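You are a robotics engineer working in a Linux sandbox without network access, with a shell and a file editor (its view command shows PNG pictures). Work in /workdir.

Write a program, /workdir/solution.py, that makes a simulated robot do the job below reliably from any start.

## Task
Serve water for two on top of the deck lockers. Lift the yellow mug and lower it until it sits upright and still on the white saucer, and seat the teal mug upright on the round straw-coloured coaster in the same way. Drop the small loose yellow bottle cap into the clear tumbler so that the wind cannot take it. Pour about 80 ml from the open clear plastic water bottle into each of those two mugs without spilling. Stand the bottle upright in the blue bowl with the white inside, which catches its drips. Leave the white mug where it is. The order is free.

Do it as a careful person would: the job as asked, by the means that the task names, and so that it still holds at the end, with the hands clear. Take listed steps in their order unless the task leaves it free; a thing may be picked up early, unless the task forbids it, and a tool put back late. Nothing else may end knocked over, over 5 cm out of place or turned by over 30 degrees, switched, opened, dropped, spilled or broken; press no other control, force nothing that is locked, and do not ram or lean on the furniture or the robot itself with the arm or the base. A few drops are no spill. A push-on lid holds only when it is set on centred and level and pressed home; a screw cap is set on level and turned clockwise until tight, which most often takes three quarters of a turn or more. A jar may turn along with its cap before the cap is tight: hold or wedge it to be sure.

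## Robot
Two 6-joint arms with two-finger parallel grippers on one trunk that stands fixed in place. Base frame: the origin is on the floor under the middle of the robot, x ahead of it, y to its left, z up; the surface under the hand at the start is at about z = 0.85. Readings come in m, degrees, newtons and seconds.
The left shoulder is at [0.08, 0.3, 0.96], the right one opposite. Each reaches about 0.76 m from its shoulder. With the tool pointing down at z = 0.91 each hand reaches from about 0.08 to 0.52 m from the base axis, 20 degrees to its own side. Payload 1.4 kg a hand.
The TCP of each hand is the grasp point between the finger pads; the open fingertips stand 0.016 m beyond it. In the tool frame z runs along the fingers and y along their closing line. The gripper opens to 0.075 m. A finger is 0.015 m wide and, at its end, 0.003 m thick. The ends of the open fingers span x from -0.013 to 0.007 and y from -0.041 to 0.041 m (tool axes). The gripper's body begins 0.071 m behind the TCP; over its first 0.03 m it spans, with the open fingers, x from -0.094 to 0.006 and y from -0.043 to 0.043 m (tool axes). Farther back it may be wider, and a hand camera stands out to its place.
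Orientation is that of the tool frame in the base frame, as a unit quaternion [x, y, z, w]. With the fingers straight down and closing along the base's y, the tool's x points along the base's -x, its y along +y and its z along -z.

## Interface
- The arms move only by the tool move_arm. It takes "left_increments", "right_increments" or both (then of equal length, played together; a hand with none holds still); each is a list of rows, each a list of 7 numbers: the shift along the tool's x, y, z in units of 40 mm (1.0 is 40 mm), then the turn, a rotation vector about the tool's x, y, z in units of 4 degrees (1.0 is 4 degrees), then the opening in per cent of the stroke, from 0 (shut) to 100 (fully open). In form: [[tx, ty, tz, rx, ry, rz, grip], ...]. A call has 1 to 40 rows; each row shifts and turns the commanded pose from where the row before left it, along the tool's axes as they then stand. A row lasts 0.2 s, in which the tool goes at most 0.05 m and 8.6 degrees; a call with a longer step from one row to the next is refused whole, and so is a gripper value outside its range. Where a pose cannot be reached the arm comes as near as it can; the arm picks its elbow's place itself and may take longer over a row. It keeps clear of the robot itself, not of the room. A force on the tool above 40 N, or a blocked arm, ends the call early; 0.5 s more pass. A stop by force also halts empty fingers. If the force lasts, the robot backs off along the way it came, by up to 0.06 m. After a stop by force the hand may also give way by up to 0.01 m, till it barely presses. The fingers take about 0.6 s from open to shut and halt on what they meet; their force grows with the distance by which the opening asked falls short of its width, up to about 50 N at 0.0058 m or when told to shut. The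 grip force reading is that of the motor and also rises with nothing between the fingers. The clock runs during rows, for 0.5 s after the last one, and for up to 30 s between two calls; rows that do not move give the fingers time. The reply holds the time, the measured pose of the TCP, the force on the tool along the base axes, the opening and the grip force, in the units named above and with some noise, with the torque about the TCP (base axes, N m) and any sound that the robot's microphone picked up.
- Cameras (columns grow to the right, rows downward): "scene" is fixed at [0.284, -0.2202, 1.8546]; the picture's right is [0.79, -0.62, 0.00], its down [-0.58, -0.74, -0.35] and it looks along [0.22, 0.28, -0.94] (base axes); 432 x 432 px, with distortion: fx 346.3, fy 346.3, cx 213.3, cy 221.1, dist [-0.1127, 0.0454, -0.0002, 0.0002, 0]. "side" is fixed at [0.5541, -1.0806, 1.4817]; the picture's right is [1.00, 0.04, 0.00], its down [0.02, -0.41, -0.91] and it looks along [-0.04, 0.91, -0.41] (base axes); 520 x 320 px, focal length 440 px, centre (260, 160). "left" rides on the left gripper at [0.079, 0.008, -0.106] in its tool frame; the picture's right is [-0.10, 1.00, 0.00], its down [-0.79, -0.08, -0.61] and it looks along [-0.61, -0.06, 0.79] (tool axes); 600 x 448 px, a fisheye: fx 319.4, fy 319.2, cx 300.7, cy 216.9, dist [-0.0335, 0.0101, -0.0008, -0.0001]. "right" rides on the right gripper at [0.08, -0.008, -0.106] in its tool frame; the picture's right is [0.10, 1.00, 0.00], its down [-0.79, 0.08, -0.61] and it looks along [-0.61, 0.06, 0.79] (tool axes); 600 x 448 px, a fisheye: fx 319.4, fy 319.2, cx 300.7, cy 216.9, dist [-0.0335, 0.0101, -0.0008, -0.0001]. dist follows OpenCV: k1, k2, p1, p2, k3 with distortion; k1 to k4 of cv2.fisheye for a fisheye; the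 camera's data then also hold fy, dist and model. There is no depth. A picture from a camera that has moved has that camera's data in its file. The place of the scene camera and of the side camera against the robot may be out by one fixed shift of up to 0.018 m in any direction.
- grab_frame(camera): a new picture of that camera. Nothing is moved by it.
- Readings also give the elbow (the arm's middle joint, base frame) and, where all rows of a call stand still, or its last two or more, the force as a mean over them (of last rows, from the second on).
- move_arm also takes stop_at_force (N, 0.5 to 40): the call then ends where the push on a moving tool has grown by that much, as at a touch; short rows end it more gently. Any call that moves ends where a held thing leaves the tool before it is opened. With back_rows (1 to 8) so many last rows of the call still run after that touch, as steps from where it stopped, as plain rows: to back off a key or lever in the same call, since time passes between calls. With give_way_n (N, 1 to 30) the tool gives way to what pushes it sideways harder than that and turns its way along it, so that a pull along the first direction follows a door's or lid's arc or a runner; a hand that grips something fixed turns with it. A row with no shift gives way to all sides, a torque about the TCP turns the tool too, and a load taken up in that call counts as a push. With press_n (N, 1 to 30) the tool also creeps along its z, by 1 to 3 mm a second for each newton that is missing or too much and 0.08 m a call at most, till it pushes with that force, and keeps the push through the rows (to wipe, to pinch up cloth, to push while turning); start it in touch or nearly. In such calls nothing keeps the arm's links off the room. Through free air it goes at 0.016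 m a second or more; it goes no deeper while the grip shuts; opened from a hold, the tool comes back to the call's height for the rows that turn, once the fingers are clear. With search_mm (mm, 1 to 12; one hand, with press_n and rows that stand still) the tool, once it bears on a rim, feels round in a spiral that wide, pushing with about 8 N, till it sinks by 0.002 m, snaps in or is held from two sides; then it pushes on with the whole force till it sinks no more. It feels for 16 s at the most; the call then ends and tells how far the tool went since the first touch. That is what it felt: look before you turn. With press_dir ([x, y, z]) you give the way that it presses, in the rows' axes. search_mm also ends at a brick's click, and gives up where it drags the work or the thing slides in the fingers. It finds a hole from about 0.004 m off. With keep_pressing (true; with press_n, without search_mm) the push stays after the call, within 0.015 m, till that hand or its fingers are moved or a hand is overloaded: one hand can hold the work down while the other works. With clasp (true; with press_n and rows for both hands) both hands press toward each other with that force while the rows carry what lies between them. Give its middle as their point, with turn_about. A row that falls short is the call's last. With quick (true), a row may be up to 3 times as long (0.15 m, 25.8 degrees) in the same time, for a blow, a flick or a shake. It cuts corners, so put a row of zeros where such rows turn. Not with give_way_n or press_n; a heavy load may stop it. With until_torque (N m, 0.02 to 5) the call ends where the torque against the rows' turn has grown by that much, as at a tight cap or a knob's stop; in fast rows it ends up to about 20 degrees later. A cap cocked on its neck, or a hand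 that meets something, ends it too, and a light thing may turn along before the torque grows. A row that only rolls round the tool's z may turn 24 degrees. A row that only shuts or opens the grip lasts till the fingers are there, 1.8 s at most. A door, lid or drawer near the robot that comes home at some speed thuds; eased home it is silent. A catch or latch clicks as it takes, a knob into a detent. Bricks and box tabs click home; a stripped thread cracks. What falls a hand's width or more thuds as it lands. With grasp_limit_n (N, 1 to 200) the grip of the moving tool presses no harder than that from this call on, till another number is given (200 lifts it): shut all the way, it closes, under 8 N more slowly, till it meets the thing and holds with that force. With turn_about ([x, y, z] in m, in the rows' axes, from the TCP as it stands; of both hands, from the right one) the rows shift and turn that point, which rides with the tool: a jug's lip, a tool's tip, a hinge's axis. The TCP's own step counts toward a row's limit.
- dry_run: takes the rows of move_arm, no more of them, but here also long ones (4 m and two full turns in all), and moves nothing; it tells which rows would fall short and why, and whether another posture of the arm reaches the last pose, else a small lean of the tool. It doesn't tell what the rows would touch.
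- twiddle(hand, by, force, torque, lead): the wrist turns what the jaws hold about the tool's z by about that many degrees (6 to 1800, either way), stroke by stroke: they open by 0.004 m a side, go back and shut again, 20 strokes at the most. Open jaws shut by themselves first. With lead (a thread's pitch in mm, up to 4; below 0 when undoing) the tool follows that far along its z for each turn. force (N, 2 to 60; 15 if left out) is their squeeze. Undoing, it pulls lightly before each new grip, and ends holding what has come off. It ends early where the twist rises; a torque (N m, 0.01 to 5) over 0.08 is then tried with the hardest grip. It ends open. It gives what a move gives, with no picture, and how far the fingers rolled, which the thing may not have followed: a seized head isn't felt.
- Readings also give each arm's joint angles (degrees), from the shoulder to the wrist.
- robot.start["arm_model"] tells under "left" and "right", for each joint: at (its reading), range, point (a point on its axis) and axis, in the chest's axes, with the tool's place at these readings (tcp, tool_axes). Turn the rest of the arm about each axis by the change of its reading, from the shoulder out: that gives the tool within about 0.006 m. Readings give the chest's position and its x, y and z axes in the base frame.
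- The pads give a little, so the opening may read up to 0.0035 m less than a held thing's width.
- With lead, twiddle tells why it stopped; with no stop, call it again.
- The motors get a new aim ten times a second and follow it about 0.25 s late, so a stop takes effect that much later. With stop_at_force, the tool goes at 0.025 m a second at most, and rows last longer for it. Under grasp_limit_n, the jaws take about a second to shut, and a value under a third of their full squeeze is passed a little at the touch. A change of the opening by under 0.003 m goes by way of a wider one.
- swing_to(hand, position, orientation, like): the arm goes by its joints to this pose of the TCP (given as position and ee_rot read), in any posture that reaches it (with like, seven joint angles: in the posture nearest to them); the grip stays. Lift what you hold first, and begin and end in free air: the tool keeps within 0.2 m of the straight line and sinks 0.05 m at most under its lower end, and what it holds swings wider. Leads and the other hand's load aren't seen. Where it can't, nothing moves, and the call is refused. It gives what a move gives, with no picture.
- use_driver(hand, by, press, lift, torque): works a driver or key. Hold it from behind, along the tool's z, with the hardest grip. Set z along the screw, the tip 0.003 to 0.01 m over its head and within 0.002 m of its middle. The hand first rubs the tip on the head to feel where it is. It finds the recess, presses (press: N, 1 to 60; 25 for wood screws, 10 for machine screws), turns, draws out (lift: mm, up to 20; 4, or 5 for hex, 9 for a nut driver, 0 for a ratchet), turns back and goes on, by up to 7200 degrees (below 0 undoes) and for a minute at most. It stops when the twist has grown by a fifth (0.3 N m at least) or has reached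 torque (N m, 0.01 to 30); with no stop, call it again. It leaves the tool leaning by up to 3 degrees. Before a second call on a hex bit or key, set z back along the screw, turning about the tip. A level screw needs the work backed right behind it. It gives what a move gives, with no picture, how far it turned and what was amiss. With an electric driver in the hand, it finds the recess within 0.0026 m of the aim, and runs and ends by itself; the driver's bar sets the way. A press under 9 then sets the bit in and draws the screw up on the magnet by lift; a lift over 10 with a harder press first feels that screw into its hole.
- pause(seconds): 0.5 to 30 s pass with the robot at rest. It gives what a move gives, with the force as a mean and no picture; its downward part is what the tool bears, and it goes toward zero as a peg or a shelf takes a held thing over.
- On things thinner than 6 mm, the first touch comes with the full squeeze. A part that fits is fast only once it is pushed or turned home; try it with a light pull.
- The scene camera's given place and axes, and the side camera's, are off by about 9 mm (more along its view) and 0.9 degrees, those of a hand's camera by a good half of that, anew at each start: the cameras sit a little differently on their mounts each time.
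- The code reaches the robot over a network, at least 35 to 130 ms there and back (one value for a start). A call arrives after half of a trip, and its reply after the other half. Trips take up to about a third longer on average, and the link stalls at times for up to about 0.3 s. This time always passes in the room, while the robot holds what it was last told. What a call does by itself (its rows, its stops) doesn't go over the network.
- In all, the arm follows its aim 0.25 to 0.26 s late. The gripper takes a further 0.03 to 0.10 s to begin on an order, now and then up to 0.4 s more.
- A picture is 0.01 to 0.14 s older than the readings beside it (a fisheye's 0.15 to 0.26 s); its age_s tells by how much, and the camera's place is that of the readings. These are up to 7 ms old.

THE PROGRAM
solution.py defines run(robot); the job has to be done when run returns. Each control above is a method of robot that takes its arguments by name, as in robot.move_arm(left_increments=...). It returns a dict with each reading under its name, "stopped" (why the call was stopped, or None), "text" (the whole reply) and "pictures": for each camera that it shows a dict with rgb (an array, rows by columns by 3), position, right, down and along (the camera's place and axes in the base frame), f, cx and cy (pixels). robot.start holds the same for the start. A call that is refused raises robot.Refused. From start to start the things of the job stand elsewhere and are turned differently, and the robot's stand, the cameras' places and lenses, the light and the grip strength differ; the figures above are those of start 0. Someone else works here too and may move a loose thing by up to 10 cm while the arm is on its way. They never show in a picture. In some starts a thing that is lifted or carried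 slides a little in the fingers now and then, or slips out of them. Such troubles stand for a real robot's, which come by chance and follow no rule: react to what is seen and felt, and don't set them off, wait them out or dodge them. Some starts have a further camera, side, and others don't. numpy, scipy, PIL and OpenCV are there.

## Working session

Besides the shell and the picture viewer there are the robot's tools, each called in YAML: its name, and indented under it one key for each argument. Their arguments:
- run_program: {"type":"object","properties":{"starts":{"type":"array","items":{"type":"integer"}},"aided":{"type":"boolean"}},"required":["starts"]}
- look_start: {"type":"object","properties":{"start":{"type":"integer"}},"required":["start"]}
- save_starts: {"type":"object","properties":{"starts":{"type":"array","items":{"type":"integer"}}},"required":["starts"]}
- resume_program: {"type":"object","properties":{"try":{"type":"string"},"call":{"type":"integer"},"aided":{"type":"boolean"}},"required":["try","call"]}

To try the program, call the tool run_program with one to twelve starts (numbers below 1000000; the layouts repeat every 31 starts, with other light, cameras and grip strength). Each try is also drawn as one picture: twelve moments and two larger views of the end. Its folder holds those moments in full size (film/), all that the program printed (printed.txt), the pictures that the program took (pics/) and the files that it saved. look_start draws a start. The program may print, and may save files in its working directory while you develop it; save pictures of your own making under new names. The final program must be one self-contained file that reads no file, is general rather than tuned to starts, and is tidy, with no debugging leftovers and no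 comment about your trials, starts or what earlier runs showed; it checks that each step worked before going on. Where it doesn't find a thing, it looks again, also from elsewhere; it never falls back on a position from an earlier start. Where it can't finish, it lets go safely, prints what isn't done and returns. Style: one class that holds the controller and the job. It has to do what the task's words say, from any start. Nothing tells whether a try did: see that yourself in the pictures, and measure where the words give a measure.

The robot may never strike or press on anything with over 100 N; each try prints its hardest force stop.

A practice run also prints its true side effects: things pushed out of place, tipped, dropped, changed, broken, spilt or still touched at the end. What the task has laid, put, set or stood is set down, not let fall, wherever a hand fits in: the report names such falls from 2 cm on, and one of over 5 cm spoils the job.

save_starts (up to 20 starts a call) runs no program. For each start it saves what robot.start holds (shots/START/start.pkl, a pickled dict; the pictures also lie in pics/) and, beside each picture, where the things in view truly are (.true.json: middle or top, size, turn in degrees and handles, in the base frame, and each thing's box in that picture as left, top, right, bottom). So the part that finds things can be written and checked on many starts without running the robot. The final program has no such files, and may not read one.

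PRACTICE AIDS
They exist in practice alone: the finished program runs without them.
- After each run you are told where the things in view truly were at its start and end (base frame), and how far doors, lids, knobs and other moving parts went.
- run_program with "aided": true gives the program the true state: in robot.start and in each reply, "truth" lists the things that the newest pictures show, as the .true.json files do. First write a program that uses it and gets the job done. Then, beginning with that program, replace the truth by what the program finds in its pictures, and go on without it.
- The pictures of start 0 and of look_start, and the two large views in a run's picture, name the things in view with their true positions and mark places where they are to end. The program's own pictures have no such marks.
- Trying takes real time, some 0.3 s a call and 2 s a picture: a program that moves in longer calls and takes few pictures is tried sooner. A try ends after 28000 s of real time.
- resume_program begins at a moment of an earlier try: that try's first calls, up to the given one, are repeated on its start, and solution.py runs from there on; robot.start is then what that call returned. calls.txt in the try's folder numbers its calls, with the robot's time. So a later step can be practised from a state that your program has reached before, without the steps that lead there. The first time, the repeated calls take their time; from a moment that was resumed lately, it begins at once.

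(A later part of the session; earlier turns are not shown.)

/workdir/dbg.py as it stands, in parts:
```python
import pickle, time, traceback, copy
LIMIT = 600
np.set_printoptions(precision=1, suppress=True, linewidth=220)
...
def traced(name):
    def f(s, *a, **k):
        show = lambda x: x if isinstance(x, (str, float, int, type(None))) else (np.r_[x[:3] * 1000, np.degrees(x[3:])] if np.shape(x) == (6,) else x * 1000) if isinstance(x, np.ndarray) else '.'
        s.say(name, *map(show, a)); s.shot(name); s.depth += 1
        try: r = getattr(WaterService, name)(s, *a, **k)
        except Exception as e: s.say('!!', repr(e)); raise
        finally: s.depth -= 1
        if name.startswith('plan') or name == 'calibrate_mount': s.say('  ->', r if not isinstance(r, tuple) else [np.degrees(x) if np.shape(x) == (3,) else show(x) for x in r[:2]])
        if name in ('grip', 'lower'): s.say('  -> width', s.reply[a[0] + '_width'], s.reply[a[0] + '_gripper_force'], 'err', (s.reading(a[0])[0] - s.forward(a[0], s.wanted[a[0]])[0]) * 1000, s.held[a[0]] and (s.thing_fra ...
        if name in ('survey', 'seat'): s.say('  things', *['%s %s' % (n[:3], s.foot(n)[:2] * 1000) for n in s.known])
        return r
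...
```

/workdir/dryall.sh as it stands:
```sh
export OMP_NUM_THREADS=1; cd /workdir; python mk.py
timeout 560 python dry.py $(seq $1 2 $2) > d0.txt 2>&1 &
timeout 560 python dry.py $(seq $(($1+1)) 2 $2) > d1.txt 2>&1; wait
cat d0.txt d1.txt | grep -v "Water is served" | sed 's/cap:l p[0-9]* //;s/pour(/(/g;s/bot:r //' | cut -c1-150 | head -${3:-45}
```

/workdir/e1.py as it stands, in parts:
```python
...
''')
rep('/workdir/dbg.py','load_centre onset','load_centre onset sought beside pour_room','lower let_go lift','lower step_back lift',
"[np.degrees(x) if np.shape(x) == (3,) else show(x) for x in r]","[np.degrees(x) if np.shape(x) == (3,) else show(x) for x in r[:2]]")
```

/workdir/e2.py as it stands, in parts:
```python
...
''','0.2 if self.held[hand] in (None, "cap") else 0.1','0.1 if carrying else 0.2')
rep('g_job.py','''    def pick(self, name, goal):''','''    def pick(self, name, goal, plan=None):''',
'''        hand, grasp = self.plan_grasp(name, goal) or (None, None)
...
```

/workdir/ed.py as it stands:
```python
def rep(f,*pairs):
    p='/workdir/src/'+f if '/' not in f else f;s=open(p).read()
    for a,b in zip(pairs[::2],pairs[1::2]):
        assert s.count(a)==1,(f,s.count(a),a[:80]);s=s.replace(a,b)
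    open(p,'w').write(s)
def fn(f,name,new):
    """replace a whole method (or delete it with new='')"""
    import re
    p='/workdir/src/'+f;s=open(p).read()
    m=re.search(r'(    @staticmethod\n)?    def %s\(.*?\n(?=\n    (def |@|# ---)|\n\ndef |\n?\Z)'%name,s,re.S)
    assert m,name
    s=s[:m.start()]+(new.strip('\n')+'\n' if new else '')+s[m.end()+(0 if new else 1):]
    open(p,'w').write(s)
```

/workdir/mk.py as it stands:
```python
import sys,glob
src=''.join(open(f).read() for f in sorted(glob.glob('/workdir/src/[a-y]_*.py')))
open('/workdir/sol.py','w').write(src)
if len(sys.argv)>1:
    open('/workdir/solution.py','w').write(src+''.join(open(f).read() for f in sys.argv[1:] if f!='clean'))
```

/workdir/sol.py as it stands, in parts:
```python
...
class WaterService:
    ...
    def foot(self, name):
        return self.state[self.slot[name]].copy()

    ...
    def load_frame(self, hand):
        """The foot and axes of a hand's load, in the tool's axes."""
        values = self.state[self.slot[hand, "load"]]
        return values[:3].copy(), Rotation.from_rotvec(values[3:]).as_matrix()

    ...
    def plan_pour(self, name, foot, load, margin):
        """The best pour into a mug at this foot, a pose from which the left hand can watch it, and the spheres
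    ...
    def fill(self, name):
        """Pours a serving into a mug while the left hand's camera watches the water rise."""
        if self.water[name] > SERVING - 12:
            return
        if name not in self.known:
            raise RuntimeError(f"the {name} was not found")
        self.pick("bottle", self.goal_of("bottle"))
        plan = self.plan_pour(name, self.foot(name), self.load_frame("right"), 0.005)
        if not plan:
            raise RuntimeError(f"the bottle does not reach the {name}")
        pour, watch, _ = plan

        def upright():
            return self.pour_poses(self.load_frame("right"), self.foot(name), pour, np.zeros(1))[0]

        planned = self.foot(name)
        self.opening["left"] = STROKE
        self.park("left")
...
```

```bash
cd /workdir && bash dryall.sh 0 30 50
```

```text
0 tea:r p45 yel:l p62 @0.55,0.06 p14 (-39,-18,35mm) (-3,-34,40mm) yel:l p43 gap 19 sim 285 cpu 7
2 tea:r p38 yel:l p62 p14 (-5,-17,35mm) (-18,-18,35mm) gap 20 sim 248 cpu 6
4 tea:l p23 yel:l p62 @0.55,0.04 p14 (2,-18,35mm) (24,-40,35mm) yel:l p37 ^61 gap 20 sim 282 cpu 6
6 yel:l p56 @0.62,0.13 p13 (3,-18,35mm) (1,-17,35mm) tea:r p21 yel:l p43 gap 21 sim 280 cpu 8
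8 tea:l p34 yel:l p62 @0.56,0.05 p14 (-24,-16,35mm) (5,-17,35mm) yel:l p62 gap 19 sim 282 cpu 7
10 tea:r p39 yel:l p32 @0.55,0.04 p14 (-22,-17,35mm) (-4,-17,35mm) yel:l p36 gap 19 sim 287 cpu 8
12 tea:r p37 yel:l p53 @0.54,0.04 p14 (25,-17,40mm) (-40,-18,35mm) yel:l p19 gap 13 sim 293 cpu 9
14 tea:l p19 yel:l p37 @0.60,0.03 p14 (-22,-13,40mm) (-6,-17,35mm) yel:l p38 gap 15 sim 285 cpu 6
16 tea:r p40 yel:l p48 p14 (25,-12,41mm) (9,-21,35mm) ^114 gap 18 sim 246 cpu 6
18 tea:r p43 yel:l p58 @0.52,0.01 p14 (7,-17,35mm) (3,-18,35mm) yel:l p51 gap 20 sim 282 cpu 6
20 yel:l p33 p12 (1,-27,35mm) (-10,-16,51mm) tea:r p37 gap 20 sim 244 cpu 7
22 tea:r p44 yel:l p56 @0.53,0.05 p12 (-3,-5,54mm) (-21,-15,35mm) yel:l p49 gap 19 sim 277 cpu 8
24 tea:l p38 yel:l p62 @0.54,0.04 p14 (-28,-8,48mm) (-14,-20,35mm) yel:l p57 gap 20 sim 265 cpu 8
26 tea:r p23 yel:l p59 @0.54,0.06 p14 (4,-17,35mm) (3,-17,35mm) yel:l p22 gap 22 sim 296 cpu 5
28 tea:l p43 yel:l p42 @0.54,0.08 p14 (-0,-17,35mm) (-17,-17,35mm) yel:l p45 gap 20 sim 259 cpu 5
150 s: the bottle does not reach the teal mug
30 tea:r p38 yel:l p47 p12 (-32,-21,36mm) (-39,-12,47mm) gap 20 sim 256 cpu 5
1 yel:l p33 @0.63,-0.04 p14 (-24,-17,35mm) (-7,-19,35mm) tea:r p23 ^121 ^109 yel:l p33 ^61 gap 15 sim 291 cpu 8
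3 tea:l p25 yel:l p51 p14 (7,-18,35mm) (-3,-5,77mm) ^124 gap 19 sim 250 cpu 6
5 tea:r p40 yel:l p45 @0.59,-0.00 p14 (18,-18,35mm) (-11,-17,35mm) yel:l p34 ^62 ^61 gap 11 sim 304 cpu 8
7 tea:l p17 yel:l p55 p14 (-19,-17,35mm) (-17,-18,35mm) gap 19 sim 248 cpu 6
9 yel:l p37 @0.67,0.07 p14 (7,-18,35mm) (-11,-19,35mm) tea:r p17 yel:l p41 gap 20 sim 281 cpu 9
11 tea:r p31 yel:l p56 ^82 ^62 @0.52,0.03 p14 (2,-17,35mm) (-1,-17,35mm) yel:l p58 gap 19 sim 282 cpu 7
13 tea:r p45 yel:l p42 p14 (25,-22,56mm) (2,-4,72mm) ^113 ^113 ^118 gap 18 sim 249 cpu 6
15 tea:l p35 yel:l p62 @0.54,0.06 p14 (6,-17,35mm) (-5,-17,35mm) yel:l p62 gap 20 sim 279 cpu 9
17 tea:r p26 yel:l p62 @0.56,0.05 p13 (6,-16,35mm) (-38,-17,35mm) yel:l p28 gap 19 sim 313 cpu 10
19 tea:r p33 yel:l p57 @0.55,-0.02 p14 (3,-18,35mm) (6,-17,35mm) yel:l p41 gap 18 sim 285 cpu 6
55 s: there is no place to fill the yellow mug
66 s: there is no place to fill the yellow mug
80 s: there is no place to fill the yellow mug
137 s: the bottle does not reach the yellow mug
147 s: the bottle does not reach the yellow mug
154 s: the bottle does not reach the yellow mug
21 p14 (-1,-17,35mm) tea:r p30 yel:l p25 yel:l p44 @0.54,0.05 bot:r p12 (-15,-17,35mm) yel:l p49 gap 18 sim 425 cpu 24
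23 tea:r p32 yel:l p57 p14 (-48,-9,44mm) (-33,-18,35mm) gap 19 sim 259 cpu 5
25 tea:r p29 yel:l p47 @0.54,0.04 p14 (0,-18,35mm) (-1,-17,35mm) yel:l p44 gap 20 sim 285 cpu 5
27 tea:r p45 yel:l p62 @0.50,0.01 p13 (5,-16,35mm) (4,-16,35mm) yel:l p55 gap 9 sim 282 cpu 6
29 tea:r p40 yel:l p62 @0.55,0.05 p14 (2,-18,35mm) (-26,-18,35mm) yel:l p58 gap 20 sim 271 cpu 5
```

```bash
cd /workdir && python - <<'EOF'
from ed import *
rep('g_job.py','''        plan = self.plan_pour(name, self.foot(name), self.load_frame("right"), 0.005)
        if not plan:
''','''        plans = (self.plan_pour(name, self.foot(name), self.load_frame("right"), k) for k in (0.01, 0.007, 0.004, 0.003))
        plan = next(filter(None, plans), None)
        if not plan:
''')
rep('/workdir/dbg.py','LIMIT = 600','LIMIT = 750',"[np.degrees(x) if np.shape(x) == (3,) else show(x) for x in r[:2]]","[np.degrees(x) if np.shape(x) == (3,) else show(x) for x in r]")
rep('/workdir/dbg.py',"(np.r_[x[:3] * 1000, np.degrees(x[3:])] if np.shape(x) == (6,) else x * 1000) if isinstance(x, np.ndarray) else '.'","(np.r_[x[:3] * 1000, np.degrees(x[3:])] if np.shape(x) == (6,) else x * 1000) if isinstance(x, np.ndarray) and x.size < 7 else '.'")
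EOF
python mk.py dbg.py; python -m pyflakes sol.py 2>&1 | head
```

```text
python3.13: No module named pyflakes
```

run_program:
  starts: [0,1,12,24]
  aided: true

```text
start 0: the program ran to its end; ended at 753 s after 546 calls; force stops 0; side effects: picnic water is still touched; picture: runs/009_start0/film.png
truly, at the start (base frame, m): mug middle [0.423, 0.082, 0.894], turned 3.0 degrees; woven coaster middle [0.632, -0.032, 0.852], turned -5.0 degrees; lid middle [0.45, 0.354, 0.856], turned 0.0 degrees; deck tumbler middle [0.444, 0.228, 0.896], turned -92.0 degrees; mug middle [0.555, 0.338, 0.894], turned -84.0 degrees; saucer middle [0.692, 0.228, 0.86], turned -95.0 degrees; picnic water bottle middle [0.508, -0.164, 0.956], turned -52.0 degrees; bowl middle [0.669, -0.211, 0.879], turned -90.0 degrees; mug middle [0.719, -0.336, 0.894], turned 0.0 degrees; deck cloth middle [0.581, -0.621, 0.853]; beaker middle [0.543, -0.245, 0.513], turned -89.0 degrees; towel locker door middle [0.369, 0.255, 0.47], turned to 0.0 degrees (shut 0.0, open 95.0); game locker door middle [0.369, -0.195, 0.47], turned to 0.0 degrees (shut 0.0, open 95.0); picnic mat middle [0.579, 0.629, 0.852]; steel boule middle [0.546, -0.141, 0.496], turned -90.0 degrees
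truly, at the end (base frame, m): mug middle [0.653, -0.041, 0.899], turned -22.0 degrees; woven coaster middle [0.632, -0.031, 0.852], turned -5.0 degrees; lid middle [0.446, 0.228, 0.868], turned -17.0 degrees; deck tumbler middle [0.444, 0.228, 0.896], turned -92.0 degrees; mug middle [0.616, 0.081, 0.894], turned -120.0 degrees; saucer middle [0.692, 0.228, 0.86], turned -95.0 degrees; picnic water bottle middle [0.672, -0.21, 1.072], turned -62.0 degrees; bowl middle [0.669, -0.211, 0.879], turned -90.0 degrees; mug middle [0.719, -0.336, 0.894], turned 0.0 degrees; picnic mat middle [0.579, 0.629, 0.852]
truly, parts that move: towel locker door turns from 0 (shut) to 95 (open) degrees: 0 at the start, 0 to 0 on the way, 0 at the end; game locker door turns from 0 (shut) to 95 (open) degrees: 0 at the start, 0 to 0 on the way, 0 at the end
110 s: there is no way to set the teal mug down there
174 s: there is no way to set the teal mug down there
527 s: the right hand does not come to rest
570 s: the right hand does not come to rest
612 s: the right hand does not come to rest
647 s: there is no way to set the yellow mug down there
675 s: there is no way to set the yellow mug down there
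675 s: the left arm has no free way
716 s: the left hand does not come to rest
LIMIT

start 1: the program ran to its end; ended at 753 s after 488 calls; force stops 0; side effects: none; picture: runs/009_start1/film.png
truly, at the start (base frame, m): mug middle [0.521, -0.006, 0.894], turned -67.0 degrees; woven coaster middle [0.739, -0.086, 0.852], turned 33.0 degrees; lid middle [0.481, 0.27, 0.856], turned 0.0 degrees; deck tumbler middle [0.506, 0.153, 0.896], turned 103.0 degrees; mug middle [0.641, 0.26, 0.894], turned -16.0 degrees; saucer middle [0.702, 0.095, 0.86], turned 16.0 degrees; picnic water bottle middle [0.469, -0.151, 0.956], turned 111.0 degrees; bowl middle [0.486, -0.289, 0.879], turned 89.0 degrees; picnic mat middle [0.579, 0.579, 0.852]; game locker door middle [0.369, -0.245, 0.47], turned to 0.0 degrees (shut 0.0, open 95.0); towel locker door middle [0.369, 0.205, 0.47], turned to 0.0 degrees (shut 0.0, open 95.0)
truly, at the end (base frame, m): mug middle [0.524, 0.029, 0.894], turned -139.0 degrees; woven coaster middle [0.739, -0.086, 0.852], turned 33.0 degrees; lid middle [0.509, 0.154, 0.868], turned -25.0 degrees; deck tumbler middle [0.506, 0.153, 0.896], turned 103.0 degrees; mug middle [0.639, -0.044, 0.894], turned -58.0 degrees; saucer middle [0.702, 0.095, 0.86], turned 16.0 degrees; picnic water bottle middle [0.486, -0.286, 0.965], turned 88.0 degrees; bowl middle [0.486, -0.289, 0.879], turned 89.0 degrees; picnic mat middle [0.579, 0.579, 0.852]
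truly, parts that move: game locker door turns from 0 (shut) to 95 (open) degrees: 0 at the start, 0 to 0 on the way, 0 at the end; towel locker door turns from 0 (shut) to 95 (open) degrees: 0 at the start, 0 to 0 on the way, 0 at the end
347 s: the bottle is not over its place
400 s: the bottle is not over its place
487 s: there is no way to set the teal mug down there
566 s: there is no way to set the teal mug down there
642 s: there is no way to set the teal mug down there
647 s: the left arm has no free way
659 s: the left arm has no free way
670 s: the left arm has no free way
LIMIT

start 12: the program ran to its end; ended at 755 s after 476 calls; force stops 0; side effects: picnic water is still touched; picture: runs/009_start12/film.png
truly, at the start (base frame, m): mug middle [0.499, 0.07, 0.894], turned 0.0 degrees; woven coaster middle [0.679, -0.056, 0.852], turned -25.0 degrees; lid middle [0.47, 0.37, 0.856], turned 0.0 degrees; deck tumbler middle [0.471, 0.284, 0.896], turned 130.0 degrees; mug middle [0.629, 0.406, 0.894], turned 161.0 degrees; saucer middle [0.767, 0.18, 0.86], turned -88.0 degrees; picnic water bottle middle [0.46, -0.046, 0.956], turned -9.0 degrees; bowl middle [0.543, -0.236, 0.879], turned -65.0 degrees; mug middle [0.739, -0.32, 0.894], turned 0.0 degrees; deck cloth middle [0.631, -0.571, 0.853]; towel locker door middle [0.419, 0.305, 0.47], turned to 0.0 degrees (shut 0.0, open 95.0); game locker door middle [0.419, -0.145, 0.47], turned to 0.0 degrees (shut 0.0, open 95.0)
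truly, at the end (base frame, m): mug middle [0.7, -0.064, 0.899], turned -28.0 degrees; woven coaster middle [0.68, -0.056, 0.852], turned -25.0 degrees; lid middle [0.469, 0.283, 0.868], turned 56.0 degrees; deck tumbler middle [0.471, 0.284, 0.896], turned 130.0 degrees; mug middle [0.532, 0.088, 0.894], turned 141.0 degrees; saucer middle [0.767, 0.18, 0.86], turned -88.0 degrees; picnic water bottle middle [0.507, -0.251, 1.037], turned -38.0 degrees; bowl middle [0.543, -0.236, 0.879], turned -65.0 degrees; mug middle [0.739, -0.32, 0.894], turned 0.0 degrees; deck cloth middle [0.631, -0.571, 0.853]
truly, parts that move: towel locker door turns from 0 (shut) to 95 (open) degrees: 0 at the start, 0 to 0 on the way, 0 at the end; game locker door turns from 0 (shut) to 95 (open) degrees: 0 at the start, 0 to 0 on the way, 0 at the end
109 s: there is no way to set the teal mug down there
352 s: the teal mug has moved
407 s: the teal mug has moved
643 s: the bottle is not over its place
701 s: the bottle is not over its place
LIMIT

start 24: the program ran to its end; ended at 751 s after 463 calls; force stops 1, the hardest at 40 N; side effects: none; picture: runs/009_start24/film.png
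truly, at the start (base frame, m): mug middle [0.445, 0.044, 0.894], turned -50.0 degrees; woven coaster middle [0.63, -0.047, 0.852], turned -118.0 degrees; lid middle [0.45, 0.363, 0.856], turned 0.0 degrees; deck tumbler middle [0.437, 0.244, 0.896], turned 134.0 degrees; mug middle [0.589, 0.353, 0.894], turned 0.0 degrees; saucer middle [0.637, 0.206, 0.86], turned 102.0 degrees; picnic water bottle middle [0.45, -0.091, 0.956], turned -76.0 degrees; bowl middle [0.472, -0.243, 0.879], turned -36.0 degrees; mug middle [0.719, -0.327, 0.894], turned 0.0 degrees; towel locker door middle [0.369, 0.255, 0.47], turned to 0.0 degrees (shut 0.0, open 95.0); deck cloth middle [0.581, -0.621, 0.853]; game locker door middle [0.369, -0.195, 0.47], turned to 0.0 degrees (shut 0.0, open 95.0)
truly, at the end (base frame, m): mug middle [0.649, -0.061, 0.899], turned -33.0 degrees; woven coaster middle [0.631, -0.047, 0.852], turned -119.0 degrees; lid middle [0.44, 0.243, 0.868], turned -41.0 degrees; deck tumbler middle [0.437, 0.244, 0.896], turned 134.0 degrees; mug middle [0.651, 0.207, 0.9], turned 3.0 degrees; saucer middle [0.637, 0.206, 0.86], turned 101.0 degrees; picnic water bottle middle [0.471, -0.248, 0.964], turned -97.0 degrees; bowl middle [0.472, -0.243, 0.879], turned -36.0 degrees; mug middle [0.719, -0.327, 0.894], turned 0.0 degrees; deck cloth middle [0.581, -0.621, 0.853]; picnic mat middle [0.579, 0.629, 0.852]
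truly, parts that move: towel locker door turns from 0 (shut) to 95 (open) degrees: 0 at the start, 0 to 0 on the way, 0 at the end; game locker door turns from 0 (shut) to 95 (open) degrees: 0 at the start, 0 to 0 on the way, 0 at the end
120 s: the left arm stopped: stopped in row 2 (left hand): the force on the tool passed its limit at 40 N (the readings are from after the stop); the commanded pose is now the measured one
197 s: there is no way to set the teal mug down there
267 s: there is no way to set the teal mug down there
273 s: there is no place to fill the yellow mug
299 s: there is no place to fill the yellow mug
326 s: there is no place to fill the yellow mug
354 s: the teal mug was not found
367 s: the teal mug was not found
380 s: the teal mug was not found
429 s: the bottle does not reach the yellow mug
429 s: the bottle does not reach the yellow mug
429 s: the bottle does not reach the yellow mug
532 s: there is no way to set the yellow mug down there
661 s: something is in the way of the yellow mug
688 s: the left arm has no free way
715 s: the left arm has no free way
LIMIT
```

```bash
cd /workdir; cat > show.sh <<'EOF'
# show.sh run from to [filter-out]
awk -v a=$2 -v b=$3 '$1>=a && $1<=b' runs/$1/log.txt | grep -v "${4:-zzzz}" | sed "s/np.float64//g;s/array//g;s/  */ /g;s/'TRUE', //;s/picnic water //;s/, 'mid'.*//" | cut -c1-190
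EOF
bash show.sh 009_start0 45 100 "settle\|look scene\|look side"
```

```text
 46 89.8 look right bow18 sau75 yel50 tea75 coa92 bot86 tum47
 46 89.8 travel right [390.5 104.4 971.4 39.6 44.8 0. ]
 48 95.3 look right sau80 tea77 coa93 tum50
 53 101.2 look right tea61 coa90 tum71
 55 104.8 grip right 0.0 7
 56 107.0 -> width 0.0069 49.8 err [-0.4 -0.1 -0.3] None
 56 107.0 lift right 2.5
 59 110.5 look right coa92 tum72 tea69
 59 110.5 load teal mug foot [408.5 74.5 15.5] tilt [ 0.5 -0.3] inhand [ 58. -34.5 56.7] [-39.8 -1. -41.2] W 2.9 w 6.9 ('mug', [0.42, 0.08, 0.909], 'tilt', 1, [0.864, 0.954]
 59 110.5 place right .
 59 110.5 plan_placing right [640. -36.7 855. ]
 59 110.5 -> [(0.7403257841749), (-0.008788129691969519)]
 59 110.5 !! RuntimeError('there is no way to set the teal mug down there')
 59 110.5 !! RuntimeError('there is no way to set the teal mug down there')
 59 110.5 !! RuntimeError('there is no way to set the teal mug down there')
 59 110.5 recover
 59 110.5 survey
 61 110.5 travel left [ 361.9 240.2 1121.4 -11.6 64.1 -4.5]
 64 116.1 look left bow72 sau97 yel79 coa84 tum94 tea79
 64 116.1 look right coa92 tum72 tea68
 64 116.1 load teal mug foot [409. 74.4 15.9] tilt [ 0.4 -0. ] inhand [ 58. -34.7 56.8] [-39.8 -0.8 -41.2] W 2.9 w 6.9 ('mug', [0.42, 0.08, 0.91], 'tilt', 1, [0.865, 0.955]
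 64 116.1 things bow [ 677.9 -214.9] sau [698. 222.3] yel [558.7 350.2] coa [640. -36.7] bot [ 516.4 -169.1] whi [ 709.7 -339.4] tum [451.4 221.3]
 64 116.1 prepare teal mug
 64 116.1 set_aside right
 64 116.1 plan_placing right [480.5 80.4 850. ]
 64 116.1 -> [(0.7353016298477445), (0.034999997794628146)]
 64 116.1 place right .
 64 116.1 plan_placing right [480.5 80.4 850. ]
 64 116.1 -> [(0.7353016298477445), (0.034999997794628146)]
 64 116.1 travel left [ 241.3 546.2 1102.7 53.6 57.7 -4.6]
 65 121.4 plan_placing right [480.5 80.4 850. ]
 65 121.4 -> [(0.7353016298477445), (0.034999997794628146)]
 65 121.4 travel right [457.7 108.1 957.6 42.1 45.9 -1.2]
 67 121.4 look right coa91 tum70 tea71
 67 121.4 load teal mug foot [410.9 74.7 16.7] tilt [-0.1 -0.4] inhand [ 57.5 -34.8 57.3] [-39.5 -0.8 -41.5] W 2.9 w 6.9 ('mug', [0.42, 0.081, 0.911], 'tilt', 1, [0.866, 0.955]
 67 121.4 plan_placing right [480.5 80.4 850. ]
 67 121.4 -> [(0.7353016298477445), (0.034999997794628146)]
 67 121.4 travel right [457.5 108.1 957.6 42.1 46.4 -1.2]
 69 125.3 look right yel50 coa92 tum60 tea69
 69 125.3 load teal mug foot [477.8 85.1 30.8] tilt [-0.2 -1. ] inhand [ 57.7 -34.7 57.2] [-39.5 -0.9 -41.5] W 2.9 w 6.9 ('mug', [0.488, 0.091, 0.926], 'tilt', 1, [0.882, 0.971]
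 69 125.3 plan_placing right [480.5 80.4 850. ]
 69 125.3 -> [(0.7353016298477445), (0.034999997794628146)]
 76 130.8 look right yel22 coa92 tum82 tea70
 76 130.8 load teal mug foot [480.2 79.2 14.2] tilt [ 0.4 -0.3] inhand [ 57.6 -34.4 57.1] [-39.4 -1.4 -41.6] W 2.9 w 6.9 ('mug', [0.491, 0.086, 0.909], 'tilt', 0, [0.865, 0.954]
 80 137.7 lower right [457.4 108.5 928.2 42.1 46.5 -2. ]
 81 140.6 -> width 0.0069 50.0 err [-0.3 0.6 0.5] [480.3 81.1 -1.6]
 81 140.6 step_back right
 81 140.6 grip right 0.04 5
 82 143.0 -> width 0.0399 0.0 err [ 0.1 -0.1 -0.1] None
 85 145.2 look right coa94 tum63 tea67
 85 145.2 plan_pour teal mug [639.5 -36.6 855. ] . 0.016
 85 145.2 -> [([-7.9, 61.9, 2. ]), ([ 682.7, 51.7, 1067.8, -55.8, 19.4, -122.7]), '.']
 85 145.2 plan_grasp teal mug [639.5 -36.6 855. ]
 85 145.2 -> ['right', ([47.7, 44.1, 11.9]), (0.8785722838023071), (0.0050000000000000044)]
 85 145.2 seat teal mug .
 85 145.2 pick teal mug [639.5 -36.6 855. ] .
 85 145.2 travel right [458. 104.6 971.3 47.7 44.1 0. ]
 87 145.2 look right coa94 tum60 tea70
 87 145.2 travel right [457.7 104.6 971.3 47.7 44.1 0. ]
 91 151.4 look right yel33 coa94 tum70 tea71
```

```bash
cd /workdir && ls && wc -l src/*.py && cat show.sh && cat dbg.py | head -120
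```

```text
bak
d0.txt
d1.txt
dbg.py
dry.py
dryall.sh
e1.py
e2.py
e3.py
e4.py
e5.py
ed.py
feat.py
fit0.py
k0.py
lg.py
lib0.py
mk.py
off.py
pics
runs
shots
show.sh
sol.py
solution.py
src
start0
t.py
t1.py
t10.py
t11.py
t2.py
t3.py
t4.py
t5.py
t6.py
t7.py
t8.py
t9.py
t9b.py
util.py
v
  103 src/a_const.py
  124 src/b_kin.py
  415 src/c_see.py
  123 src/d_find.py
  307 src/e_plan.py
  116 src/f_move.py
  393 src/g_job.py
 1581 total
# show.sh run from to [filter-out]
awk -v a=$2 -v b=$3 '$1>=a && $1<=b' runs/$1/log.txt | grep -v "${4:-zzzz}" | sed "s/np.float64//g;s/array//g;s/  */ /g;s/'TRUE', //;s/picnic water //;s/, 'mid'.*//" | cut -c1-190


import pickle, time, traceback, copy
LIMIT = 750
np.set_printoptions(precision=1, suppress=True, linewidth=220)
class Proxy:
    def __init__(s, robot): s.r = robot; s.start = robot.start; s.Refused = robot.Refused; s.log = []; s.n = 0; s.truth = []; s.t = 0
    def call(s, name, **k):
        if s.t > LIMIT: raise KeyboardInterrupt
        r = getattr(s.r, name)(**k); s.n += 1; s.t = r.get('t', s.t)
        c = dict(r)
        if r.get('pictures'):
            c['pictures'] = {n: dict(p, rgb=cv2.imencode('.png', p['rgb'])[1]) for n, p in r['pictures'].items()}
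            s.truth = r.get('truth', [])
        s.log.append(('call', s.n, name, k, c)); return r
    def move_arm(s, **k): return s.call('move_arm', **k)
    def swing_to(s, **k): return s.call('swing_to', **k)
    def grab_frame(s, **k): return s.call('grab_frame', **k)
    def pause(s, **k): return s.call('pause', **k)
FIELDS = 'state covariance known handle votes mount seen_at held water weight opening trim wanted command load_centre onset sought beside pour_room'.split()
class Dbg(WaterService):
    depth = 0
    def say(s, *a):
        s.out.write('%3d %5.1f ' % (s.robot.n, s.reply['t']) + ' ' * s.depth + ' '.join(map(str, a)) + '\n'); s.out.flush()
    def shot(s, tag):
        s.robot.log.append((tag, s.robot.n, copy.deepcopy({f: getattr(s, f) for f in FIELDS if hasattr(s, f)})))
    def snap(s, c):
        v = super().snap(c); s.robot.log.append(('view', s.robot.n, c, v['joints'], v['widths'])); return v
    def look(s, *c):
        s.shot('before'); V = super().look(*c); s.shot('after')
        for v in V:
            s.say('look', v['camera'], ' '.join('%s%d' % (n[:3], 100 * a) for n in s.known + s.loads() if (a := s.agreement([v], n)) is not None))
        for h, n in s.held.items():
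            if n:
                f, A = s.thing_frame(n); c = f + A[:, 2] * BODIES[n][-1][1] / 2
                T = [(np.linalg.norm(t['centre'] - c), t) for t in s.robot.truth if 'tilt' in t]
                t = min(T, key=lambda x: x[0])[1] if T else None
                lf, lA = s.load_frame(h)
                s.say('  load', n, 'foot', (f - TOP * UP) * 1000, 'tilt', np.degrees(A[:2, 2]), 'inhand', lf * 1000, np.degrees(lA[:, 2]), 'W %.1f w %.1f' % (s.weight[h], s.reply[h + '_width'] * 1000), t and ('TRUE', t['name'], t['centre'], 'tilt', t['tilt'], t['foot_top_z'], 'mid', (c * 1000)))
        return V
    def locate(s, name, *a, **k):
        old = s.foot(name); r = super().locate(name, *a, **k); s.say('locate', name, r, old * 1000, s.foot(name) * 1000); return r
    def settle(s, h, *a):
        n = s.robot.n; e = lambda: (s.reading(h)[0] - s.forward(h, s.wanted[h])[0]) * 1000
        e0 = e(); super().settle(h, *a); s.say('settle', h, e0, '->', e(), s.robot.n - n, 'trim', np.degrees(s.trim[h]))
    def measure(s, v, n):
        s.shot('measure'); r = super().measure(v, n); s.say('measure', n, '%.1f' % r, 'tilt %.1f' % np.degrees(np.arccos(s.thing_frame('bottle')[1][2, 2])), [t['tilt'] for t in s.robot.truth if 'bottle' in t['name']]); return r
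def traced(name):
    def f(s, *a, **k):
        show = lambda x: x if isinstance(x, (str, float, int, type(None))) else (np.r_[x[:3] * 1000, np.degrees(x[3:])] if np.shape(x) == (6,) else x * 1000) if isinstance(x, np.ndarray) and x.size < 7 else '.'
        s.say(name, *map(show, a)); s.shot(name); s.depth += 1
        try: r = getattr(WaterService, name)(s, *a, **k)
        except Exception as e: s.say('!!', repr(e)); raise
        finally: s.depth -= 1
        if name.startswith('plan') or name == 'calibrate_mount': s.say('  ->', r if not isinstance(r, tuple) else [np.degrees(x) if np.shape(x) == (3,) else show(x) for x in r])
        if name in ('grip', 'lower'): s.say('  -> width', s.reply[a[0] + '_width'], s.reply[a[0] + '_gripper_force'], 'err', (s.reading(a[0])[0] - s.forward(a[0], s.wanted[a[0]])[0]) * 1000, s.held[a[0]] and (s.thing_frame(s.held[a[0]])[0] - TOP * UP) * 1000)
        if name in ('survey', 'seat'): s.say('  things', *['%s %s' % (n[:3], s.foot(n)[:2] * 1000) for n in s.known])
        return r
    setattr(Dbg, name, f)
for _n in 'seat pick place prepare fill trickle recover survey travel grip lower step_back lift plan_grasp plan_pour plan_placing set_aside calibrate_mount refit_load'.split(): traced(_n)
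def run(robot):
    p = Proxy(robot); w = Dbg(p); w.out = open('log.txt', 'w')
    try: w.serve()
    except KeyboardInterrupt: print('LIMIT')
    except Exception: traceback.print_exc()
    finally:
        w.shot('end'); pickle.dump((robot.start, p.log), open('log.pkl', 'wb'))
```

```bash
cd /workdir && cat src/a_const.py src/b_kin.py
```

```text
"""Serves water for two on the deck lockers.

The things are tracked by fitting their outlines to the pictures.  The same filter estimates where the
cameras and the hands truly are, so every grasp and placing is aimed by sight just before it is made.
Lengths are in metres and angles in radians.  A pose is (x, y, z, azimuth, pitch, roll) of a TCP.
"""
from collections import namedtuple

import cv2
import numpy as np
from scipy.spatial.transform import Rotation

DEG = np.pi / 180
UP = np.array([0.0, 0.0, 1.0])
BALL = np.array([(np.cos(a) * np.cos(b), np.sin(a) * np.cos(b), np.sin(b))
                 for a in np.arange(8) * np.pi / 4 for b in np.arange(-2, 3) * np.pi / 4])
TOP = 0.85
SIDE = {"left": 1, "right": -1}
OTHER = {"left": "right", "right": "left"}
SCALE = np.array([1, 1, 1, 0.25, 0.25, 0.25])

# The arms.  Joints are ordered base, shoulder, elbow, wrist pitch, wrist yaw, roll.
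BASE = np.array([0.06, 0.3, 0.96])
UPPER_ARM, FOREARM, WRIST = 0.264, np.array([-0.06, 0.245]), 0.074
TOOL = np.array([0.044, 0.0, 0.1663])
JOINT_RANGE = np.array([[-140, -80, 16, -88, -88, -118], [140, 115, 173, 88, 88, 118]]) * DEG
JOINT_LOW = np.array([-120, -60, 17, -79, -82, -112]) * DEG
JOINT_HIGH = np.array([120, 110, 168, 85, 82, 112]) * DEG
# An arm reaches this far from shoulder to wrist; a pose up to SHORTFALL beyond that is taken as nearly as it goes.
LONGEST, SHORTFALL = 0.5146, 0.008
STIFFNESS = np.array([80.0, 80.0, 80.0, 10.0, 10.0, 10.0])
STROKE = 0.075
APEX = np.array([0.003, 0.0, 0.016])

# Places for a hand: azimuth and radius from its arm's base, height, pitch, and perhaps yaw and roll.
PARKED = (55, 0.3, 1.1, 60)
LOOKOUTS = [{"left": (-10, 0.3, 1.12, 66), "right": (-10, 0.3, 1.12, 66)}, {"left": (-30, 0.4, 1.13, 55)},
            {"right": (-30, 0.4, 1.13, 55)}, {"left": (0, 0.45, 1.16, 45, 0, -90), "right": (0, 0.45, 1.16, 45, 0, -90)}]

# Spheres (x, y, z, radius) round a finger, with y counted from its pad, and round the rest of a hand.
FINGER = np.array([[-0.001, 0.002, 0.009, 0.008], [-0.004, 0.007, -0.012, 0.011], [-0.008, 0.011, -0.033, 0.015],
                   [-0.011, 0.016, -0.052, 0.019], [-0.048, 0.012, -0.048, 0.020]])
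PALM = np.array([[-0.012, 0.022, -0.075, 0.024], [-0.012, -0.022, -0.075, 0.024], [-0.08, 0.022, -0.072, 0.026],
                 [-0.08, -0.022, -0.072, 0.026], [-0.044, 0, -0.11, 0.035], [-0.044, 0, -0.166, 0.04],
                 [0.015, 0, -0.117, 0.012], [0.048, 0, -0.117, 0.012], [0.083, 0, -0.115, 0.018]])
# Corners of a finger, and its two edges as the hand's camera sees them, from the tip back.
FINGER_HULL = np.array([[0.007, 0, 0.017], [-0.01, 0, 0.017], [0.007, 0.004, 0.017], [-0.066, 0, -0.04],
                        [-0.1, 0, -0.06], [0.007, 0, -0.06], [0.007, 0.034, -0.06], [0.007, 0.018, -0.022]])
FINGER_EDGES = np.array([[[-0.010, 0, 0.0049], [-0.016, 0, -0.0021], [-0.024, 0.0006, -0.0101],
                          [-0.032, 0.0013, -0.0181], [-0.040, 0.002, -0.0261]],
                         [[0.006, 0.0059, 0.0039], [0.006, 0.0073, -0.0041], [0.006, 0.0089, -0.0121],
                          [0.006, 0.0121, -0.0201], [0.006, 0.0155, -0.0281]]])

# Colour channels: weights of red, green and blue, and the step that makes a clear edge.
CHANNELS = {"yellow": ([0.5, 0.5, -1.0], 40), "teal": ([-0.6, 1.0, -0.4], 12), "white": ([0.6, 0.4, 0.0], 40),
            "red": ([1.0, 0.0, 0.0], 20), "green": ([-0.5, 1.0, -0.5], 10), "pale": ([1.0, 0.0, -0.45], 12),
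            "blue": ([-0.5, -0.5, 1.0], 25)}
AGAINST_DARK = ("white", "red", "pale")

# Outlines: (kind, radius, height, channel, sign).  A "ring" is seen whole, "top" and "foot" are the arcs that
# bound a body, "face" is an arc across its front, "side" its two flanks; sign 1 is stronger inside or above.
OUTLINES = {
    "bowl": [("ring", 0.0649, 0.0561, "red", 1), ("ring", 0.0636, 0.0566, "blue", -1)],
    "saucer": [("ring", 0.0753, 0.0189, "white", 1)],
    "yellow mug": [("top", 0.0396, 0.089, "yellow", 1), ("side", 0.038, (0.01, 0.08), "yellow", 1),
                   ("foot", 0.0365, 0.0025, "yellow", 1), ("ring", 0.0346, 0.0864, "yellow", -1)],
    "teal mug": [("top", 0.0396, 0.089, "teal", 1), ("side", 0.038, (0.01, 0.08), "teal", 1),
                 ("foot", 0.0365, 0.0025, "teal", 1), ("ring", 0.0353, 0.0869, "teal", -1)],
    "coaster": [("ring", 0.0475, 0.0024, "yellow", 1)],
    "bottle": [("side", 0.0323, (0.01, 0.135), "pale", 1), ("foot", 0.0312, 0.002, "pale", 1),
               ("face", 0.0328, 0.0617, "green", 1), ("side", 0.0328, (0.064, 0.078), "green", 1),
               ("top", 0.0164, 0.1988, "yellow", 1), ("foot", 0.0154, 0.1964, "yellow", 1)],
    "white mug": [("top", 0.0398, 0.0884, "white", 1), ("side", 0.0384, (0.01, 0.08), "white", 1),
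                  ("foot", 0.0371, 0.0023, "white", 1)],
    "cap": [("top", 0.0152, 0.0112, "yellow", 1), ("foot", 0.0151, 0.0, "yellow", 1)],
    "tumbler": [("top", 0.0378, 0.09, "pale", 1), ("side", 0.0394, (0.06, 0.088), "pale", 1),
                ("foot", 0.0384, 0.0513, "pale", 1)],
}
# Bodies as upright cylinders (radius, height).
BODIES = {"saucer": [(0.075, 0.02)], "bowl": [(0.068, 0.059)], "coaster": [(0.047, 0.005)],
          "yellow mug": [(0.039, 0.088)], "teal mug": [(0.039, 0.088)], "white mug": [(0.039, 0.088)],
          "bottle": [(0.032, 0.16), (0.02, 0.213)], "tumbler": [(0.04, 0.092)], "cap": [(0.016, 0.013)]}
# Where each thing is to end, and how high above the lockers it rests there.
SEATS = {"cap": ("tumbler", 0.008), "teal mug": ("coaster", 0.005), "yellow mug": ("saucer", 0.009),
         "bottle": ("bowl", 0.01)}
AREA = (np.array([0.61, -0.02, TOP]), (0.25, 0.57))
MUGS = ("yellow mug", "teal mug", "white mug")
HANDLE = np.array([[0.050, 0.072], [0.063, 0.069], [0.072, 0.058], [0.072, 0.044], [0.064, 0.030], [0.050, 0.022]])
# Things that the scene camera alone finds, and the edge evidence that shows a thing to be in its place.
PLAIN = ("bowl", "saucer", "yellow mug", "teal mug", "coaster", "cap")
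SURE = {**dict.fromkeys(OUTLINES, 0.35), "bottle": 0.22}

# Grasps: opening, the tool's pitch (least, best, most, in degrees), range of the held width, force, weight.
Grip = namedtuple("Grip", "opening pitches widths force weight")
GRIPS = {"cap": Grip(0.055, (45, 66, 70), (0.02, 0.036), 15, 0.0),
         "bottle": Grip(STROKE, (4, 12, 20), (0.05, 0.068), 45, 4.6),
         **dict.fromkeys(MUGS[:2], Grip(0.04, (15, 62, 62), (0.0008, 0.02), 200, 2.5))}
# A way to take a thing: the hand, the grasp, how good it is, and how high the thing must rise on its way.
Plan = namedtuple("Plan", "hand grasp merit peak")

# Pouring: millilitres to a mug, a tilt at which nothing flows, and a mug's inner radius and floor.
SERVING, DRY_TILT = 80.0, 66 * DEG
MUG_BORE, MUG_FLOOR = 0.0345, 0.007

class WaterService:
    """The controller and the job."""

    def __init__(self, robot):
        self.robot = robot
        self.reply = robot.start
        self.random = np.random.default_rng(1)
        self.fixed = [name for name in ("scene", "side") if name in robot.start["pictures"]]
        self.command = {hand: self.reading(hand) for hand in SIDE}
        self.trim = {hand: np.zeros(6) for hand in SIDE}
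        self.opening = {hand: STROKE for hand in SIDE}
        self.held = {hand: None for hand in SIDE}
        self.weight = {hand: 0.0 for hand in SIDE}
        self.load_centre = {hand: np.zeros(3) for hand in SIDE}
        self.wanted = {hand: self.read_joints(hand) for hand in SIDE}
        self.water = {"teal mug": 0.0, "yellow mug": 0.0}
        self.onset = DRY_TILT
        self.sought = list(OUTLINES)
        self.beside = {hand: None for hand in SIDE}
        self.pour_room = {}
        self.start_filter()

    # ------------------------------------------------------------------ geometry

    @staticmethod
    def turn(axis, angle):
        """Rotation matrices about the x, y or z axis."""
        angle = np.asarray(angle, float)
        matrix = np.zeros(angle.shape + (3, 3))
        i, j = (axis + 1) % 3, (axis + 2) % 3
        matrix[..., axis, axis] = 1
        matrix[..., i, i] = matrix[..., j, j] = np.cos(angle)
        matrix[..., j, i] = np.sin(angle)
        matrix[..., i, j] = -np.sin(angle)
        return matrix

    @staticmethod
    def unit(vectors):
        return vectors / (np.linalg.norm(vectors, axis=-1, keepdims=True) + 1e-12)

    @staticmethod
    def heading(azimuth):
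        return np.stack([np.cos(azimuth), np.sin(azimuth), np.zeros_like(azimuth)], -1)

    def axes(self, pose):
        return self.turn(2, pose[..., 3]) @ self.turn(1, pose[..., 4] + np.pi / 2) @ self.turn(2, pose[..., 5])

    @staticmethod
    def as_pose(position, axes):
        azimuth = np.arctan2(axes[..., 1, 2], axes[..., 0, 2])
        pitch = -np.arcsin(np.clip(axes[..., 2, 2], -1, 1))
        roll = np.arctan2(axes[..., 2, 1], -axes[..., 2, 0])
        return np.concatenate([position, np.stack([azimuth, pitch, roll], -1)], -1)

    def forward(self, hand, joints, links=False):
        """The TCP's position and axes at these joint angles, or the spheres round the arm's links."""
        base, shoulder, elbow, pitch, yaw, roll = np.moveaxis(joints, -1, 0)
        plane = self.turn(2, base)
        upper, fore = plane @ self.turn(1, shoulder), plane @ self.turn(1, shoulder + elbow)
        link = plane @ self.turn(1, shoulder + elbow + pitch - np.pi / 2)
        at_shoulder = BASE * [1, SIDE[hand], 1] + 0.02 * plane[..., 0]
        at_elbow = at_shoulder + UPPER_ARM * upper[..., 2]
        at_pitch = at_elbow + FOREARM[0] * fore[..., 0] + FOREARM[1] * fore[..., 2]
        at_wrist = at_pitch + WRIST * link[..., 0]
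        if links:
            bend = at_elbow + FOREARM[0] * fore[..., 0] + 0.05 * fore[..., 2]
            centres = [at_shoulder + k * (at_elbow - at_shoulder) for k in (0.25, 0.5, 0.75, 1)]
            centres += [bend + k * (at_pitch - bend) for k in (0, 0.25, 0.5, 0.75, 1)]
            centres = np.stack(centres + [at_wrist + 0.07 * link[..., 2]], -2)
            return centres, np.array([0.045, 0.045, 0.045, 0.055, 0.045, 0.04, 0.038, 0.038, 0.042, 0.038])
        axes = link @ self.turn(2, yaw) @ self.turn(1, np.pi / 2) @ self.turn(2, roll)
        return at_wrist + axes @ TOOL, axes

    def inverse(self, hand, position, axes, longest=1.0):
        """Joint angles for a TCP pose, and how much farther the arm could stretch."""
        wrist = position - axes @ TOOL - BASE * [1, SIDE[hand], 1]
        base = np.arctan2(wrist[..., 1], wrist[..., 0])
        local = self.turn(2, -base) @ axes
        yaw = np.arcsin(np.clip(local[..., 1, 2], -1, 1))
        dip = np.arctan2(-local[..., 2, 2], local[..., 0, 2])
        roll = np.arctan2(local[..., 1, 0], local[..., 1, 1])
        out = np.hypot(wrist[..., 0], wrist[..., 1]) - 0.02 - WRIST * np.cos(dip)
        rise = wrist[..., 2] + WRIST * np.sin(dip)
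        fore, span = np.hypot(*FOREARM), np.hypot(out, rise)
        cosine = (np.minimum(span, longest) ** 2 - UPPER_ARM ** 2 - fore ** 2) / (2 * UPPER_ARM * fore)
        bend = np.arccos(np.clip(cosine, -1, 1))
        shoulder = np.arctan2(out, rise) - np.arctan2(fore * np.sin(bend), UPPER_ARM + fore * np.cos(bend))
        elbow = bend + np.arctan2(-FOREARM[0], FOREARM[1])
        joints = np.stack([base, shoulder, elbow, dip + np.pi / 2 - shoulder - elbow, yaw, roll], -1)
        return joints, LONGEST - span

    def reading(self, hand):
        return np.array(self.reply[hand + "_position"]), Rotation.from_quat(self.reply[hand + "_ee_rot"]).as_matrix()

    def read_joints(self, hand):
        return self.inverse(hand, *self.reading(hand))[0]

    def true_frame(self, hand, joints=None):
        """Where the TCP truly is at these read joint angles, by default the present ones."""
        error = self.state[self.slot[hand]]
        joints = self.read_joints(hand) if joints is None else joints
        position, axes = self.forward(hand, joints + error[:6] + error[6:12])
        return position + error[12:], axes

    def true_pose(self, hand):
        return self.as_pose(*self.true_frame(hand))

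    def joints_for(self, hand, pose):
        """The joint readings at which the TCP truly has this pose, and their room (negative: out of reach)."""
        error = self.state[self.slot[hand]]
        joints, spare = self.inverse(hand, pose[..., :3] - error[12:], self.axes(pose), LONGEST)
        joints = joints - error[:6] - error[6:12]
        return joints, np.minimum(5 * (spare + SHORTFALL), np.minimum(joints - JOINT_LOW, JOINT_HIGH - joints).min(-1))

    @staticmethod
    def both_fingers(points, opening):
        """Points given from one pad, as they lie on the two fingers."""
        moved = np.array(points, float)
        moved[..., 1] += opening / 2
        mirrored = moved.copy()
        mirrored[..., 1] *= -1
        return np.concatenate([moved, mirrored])
```

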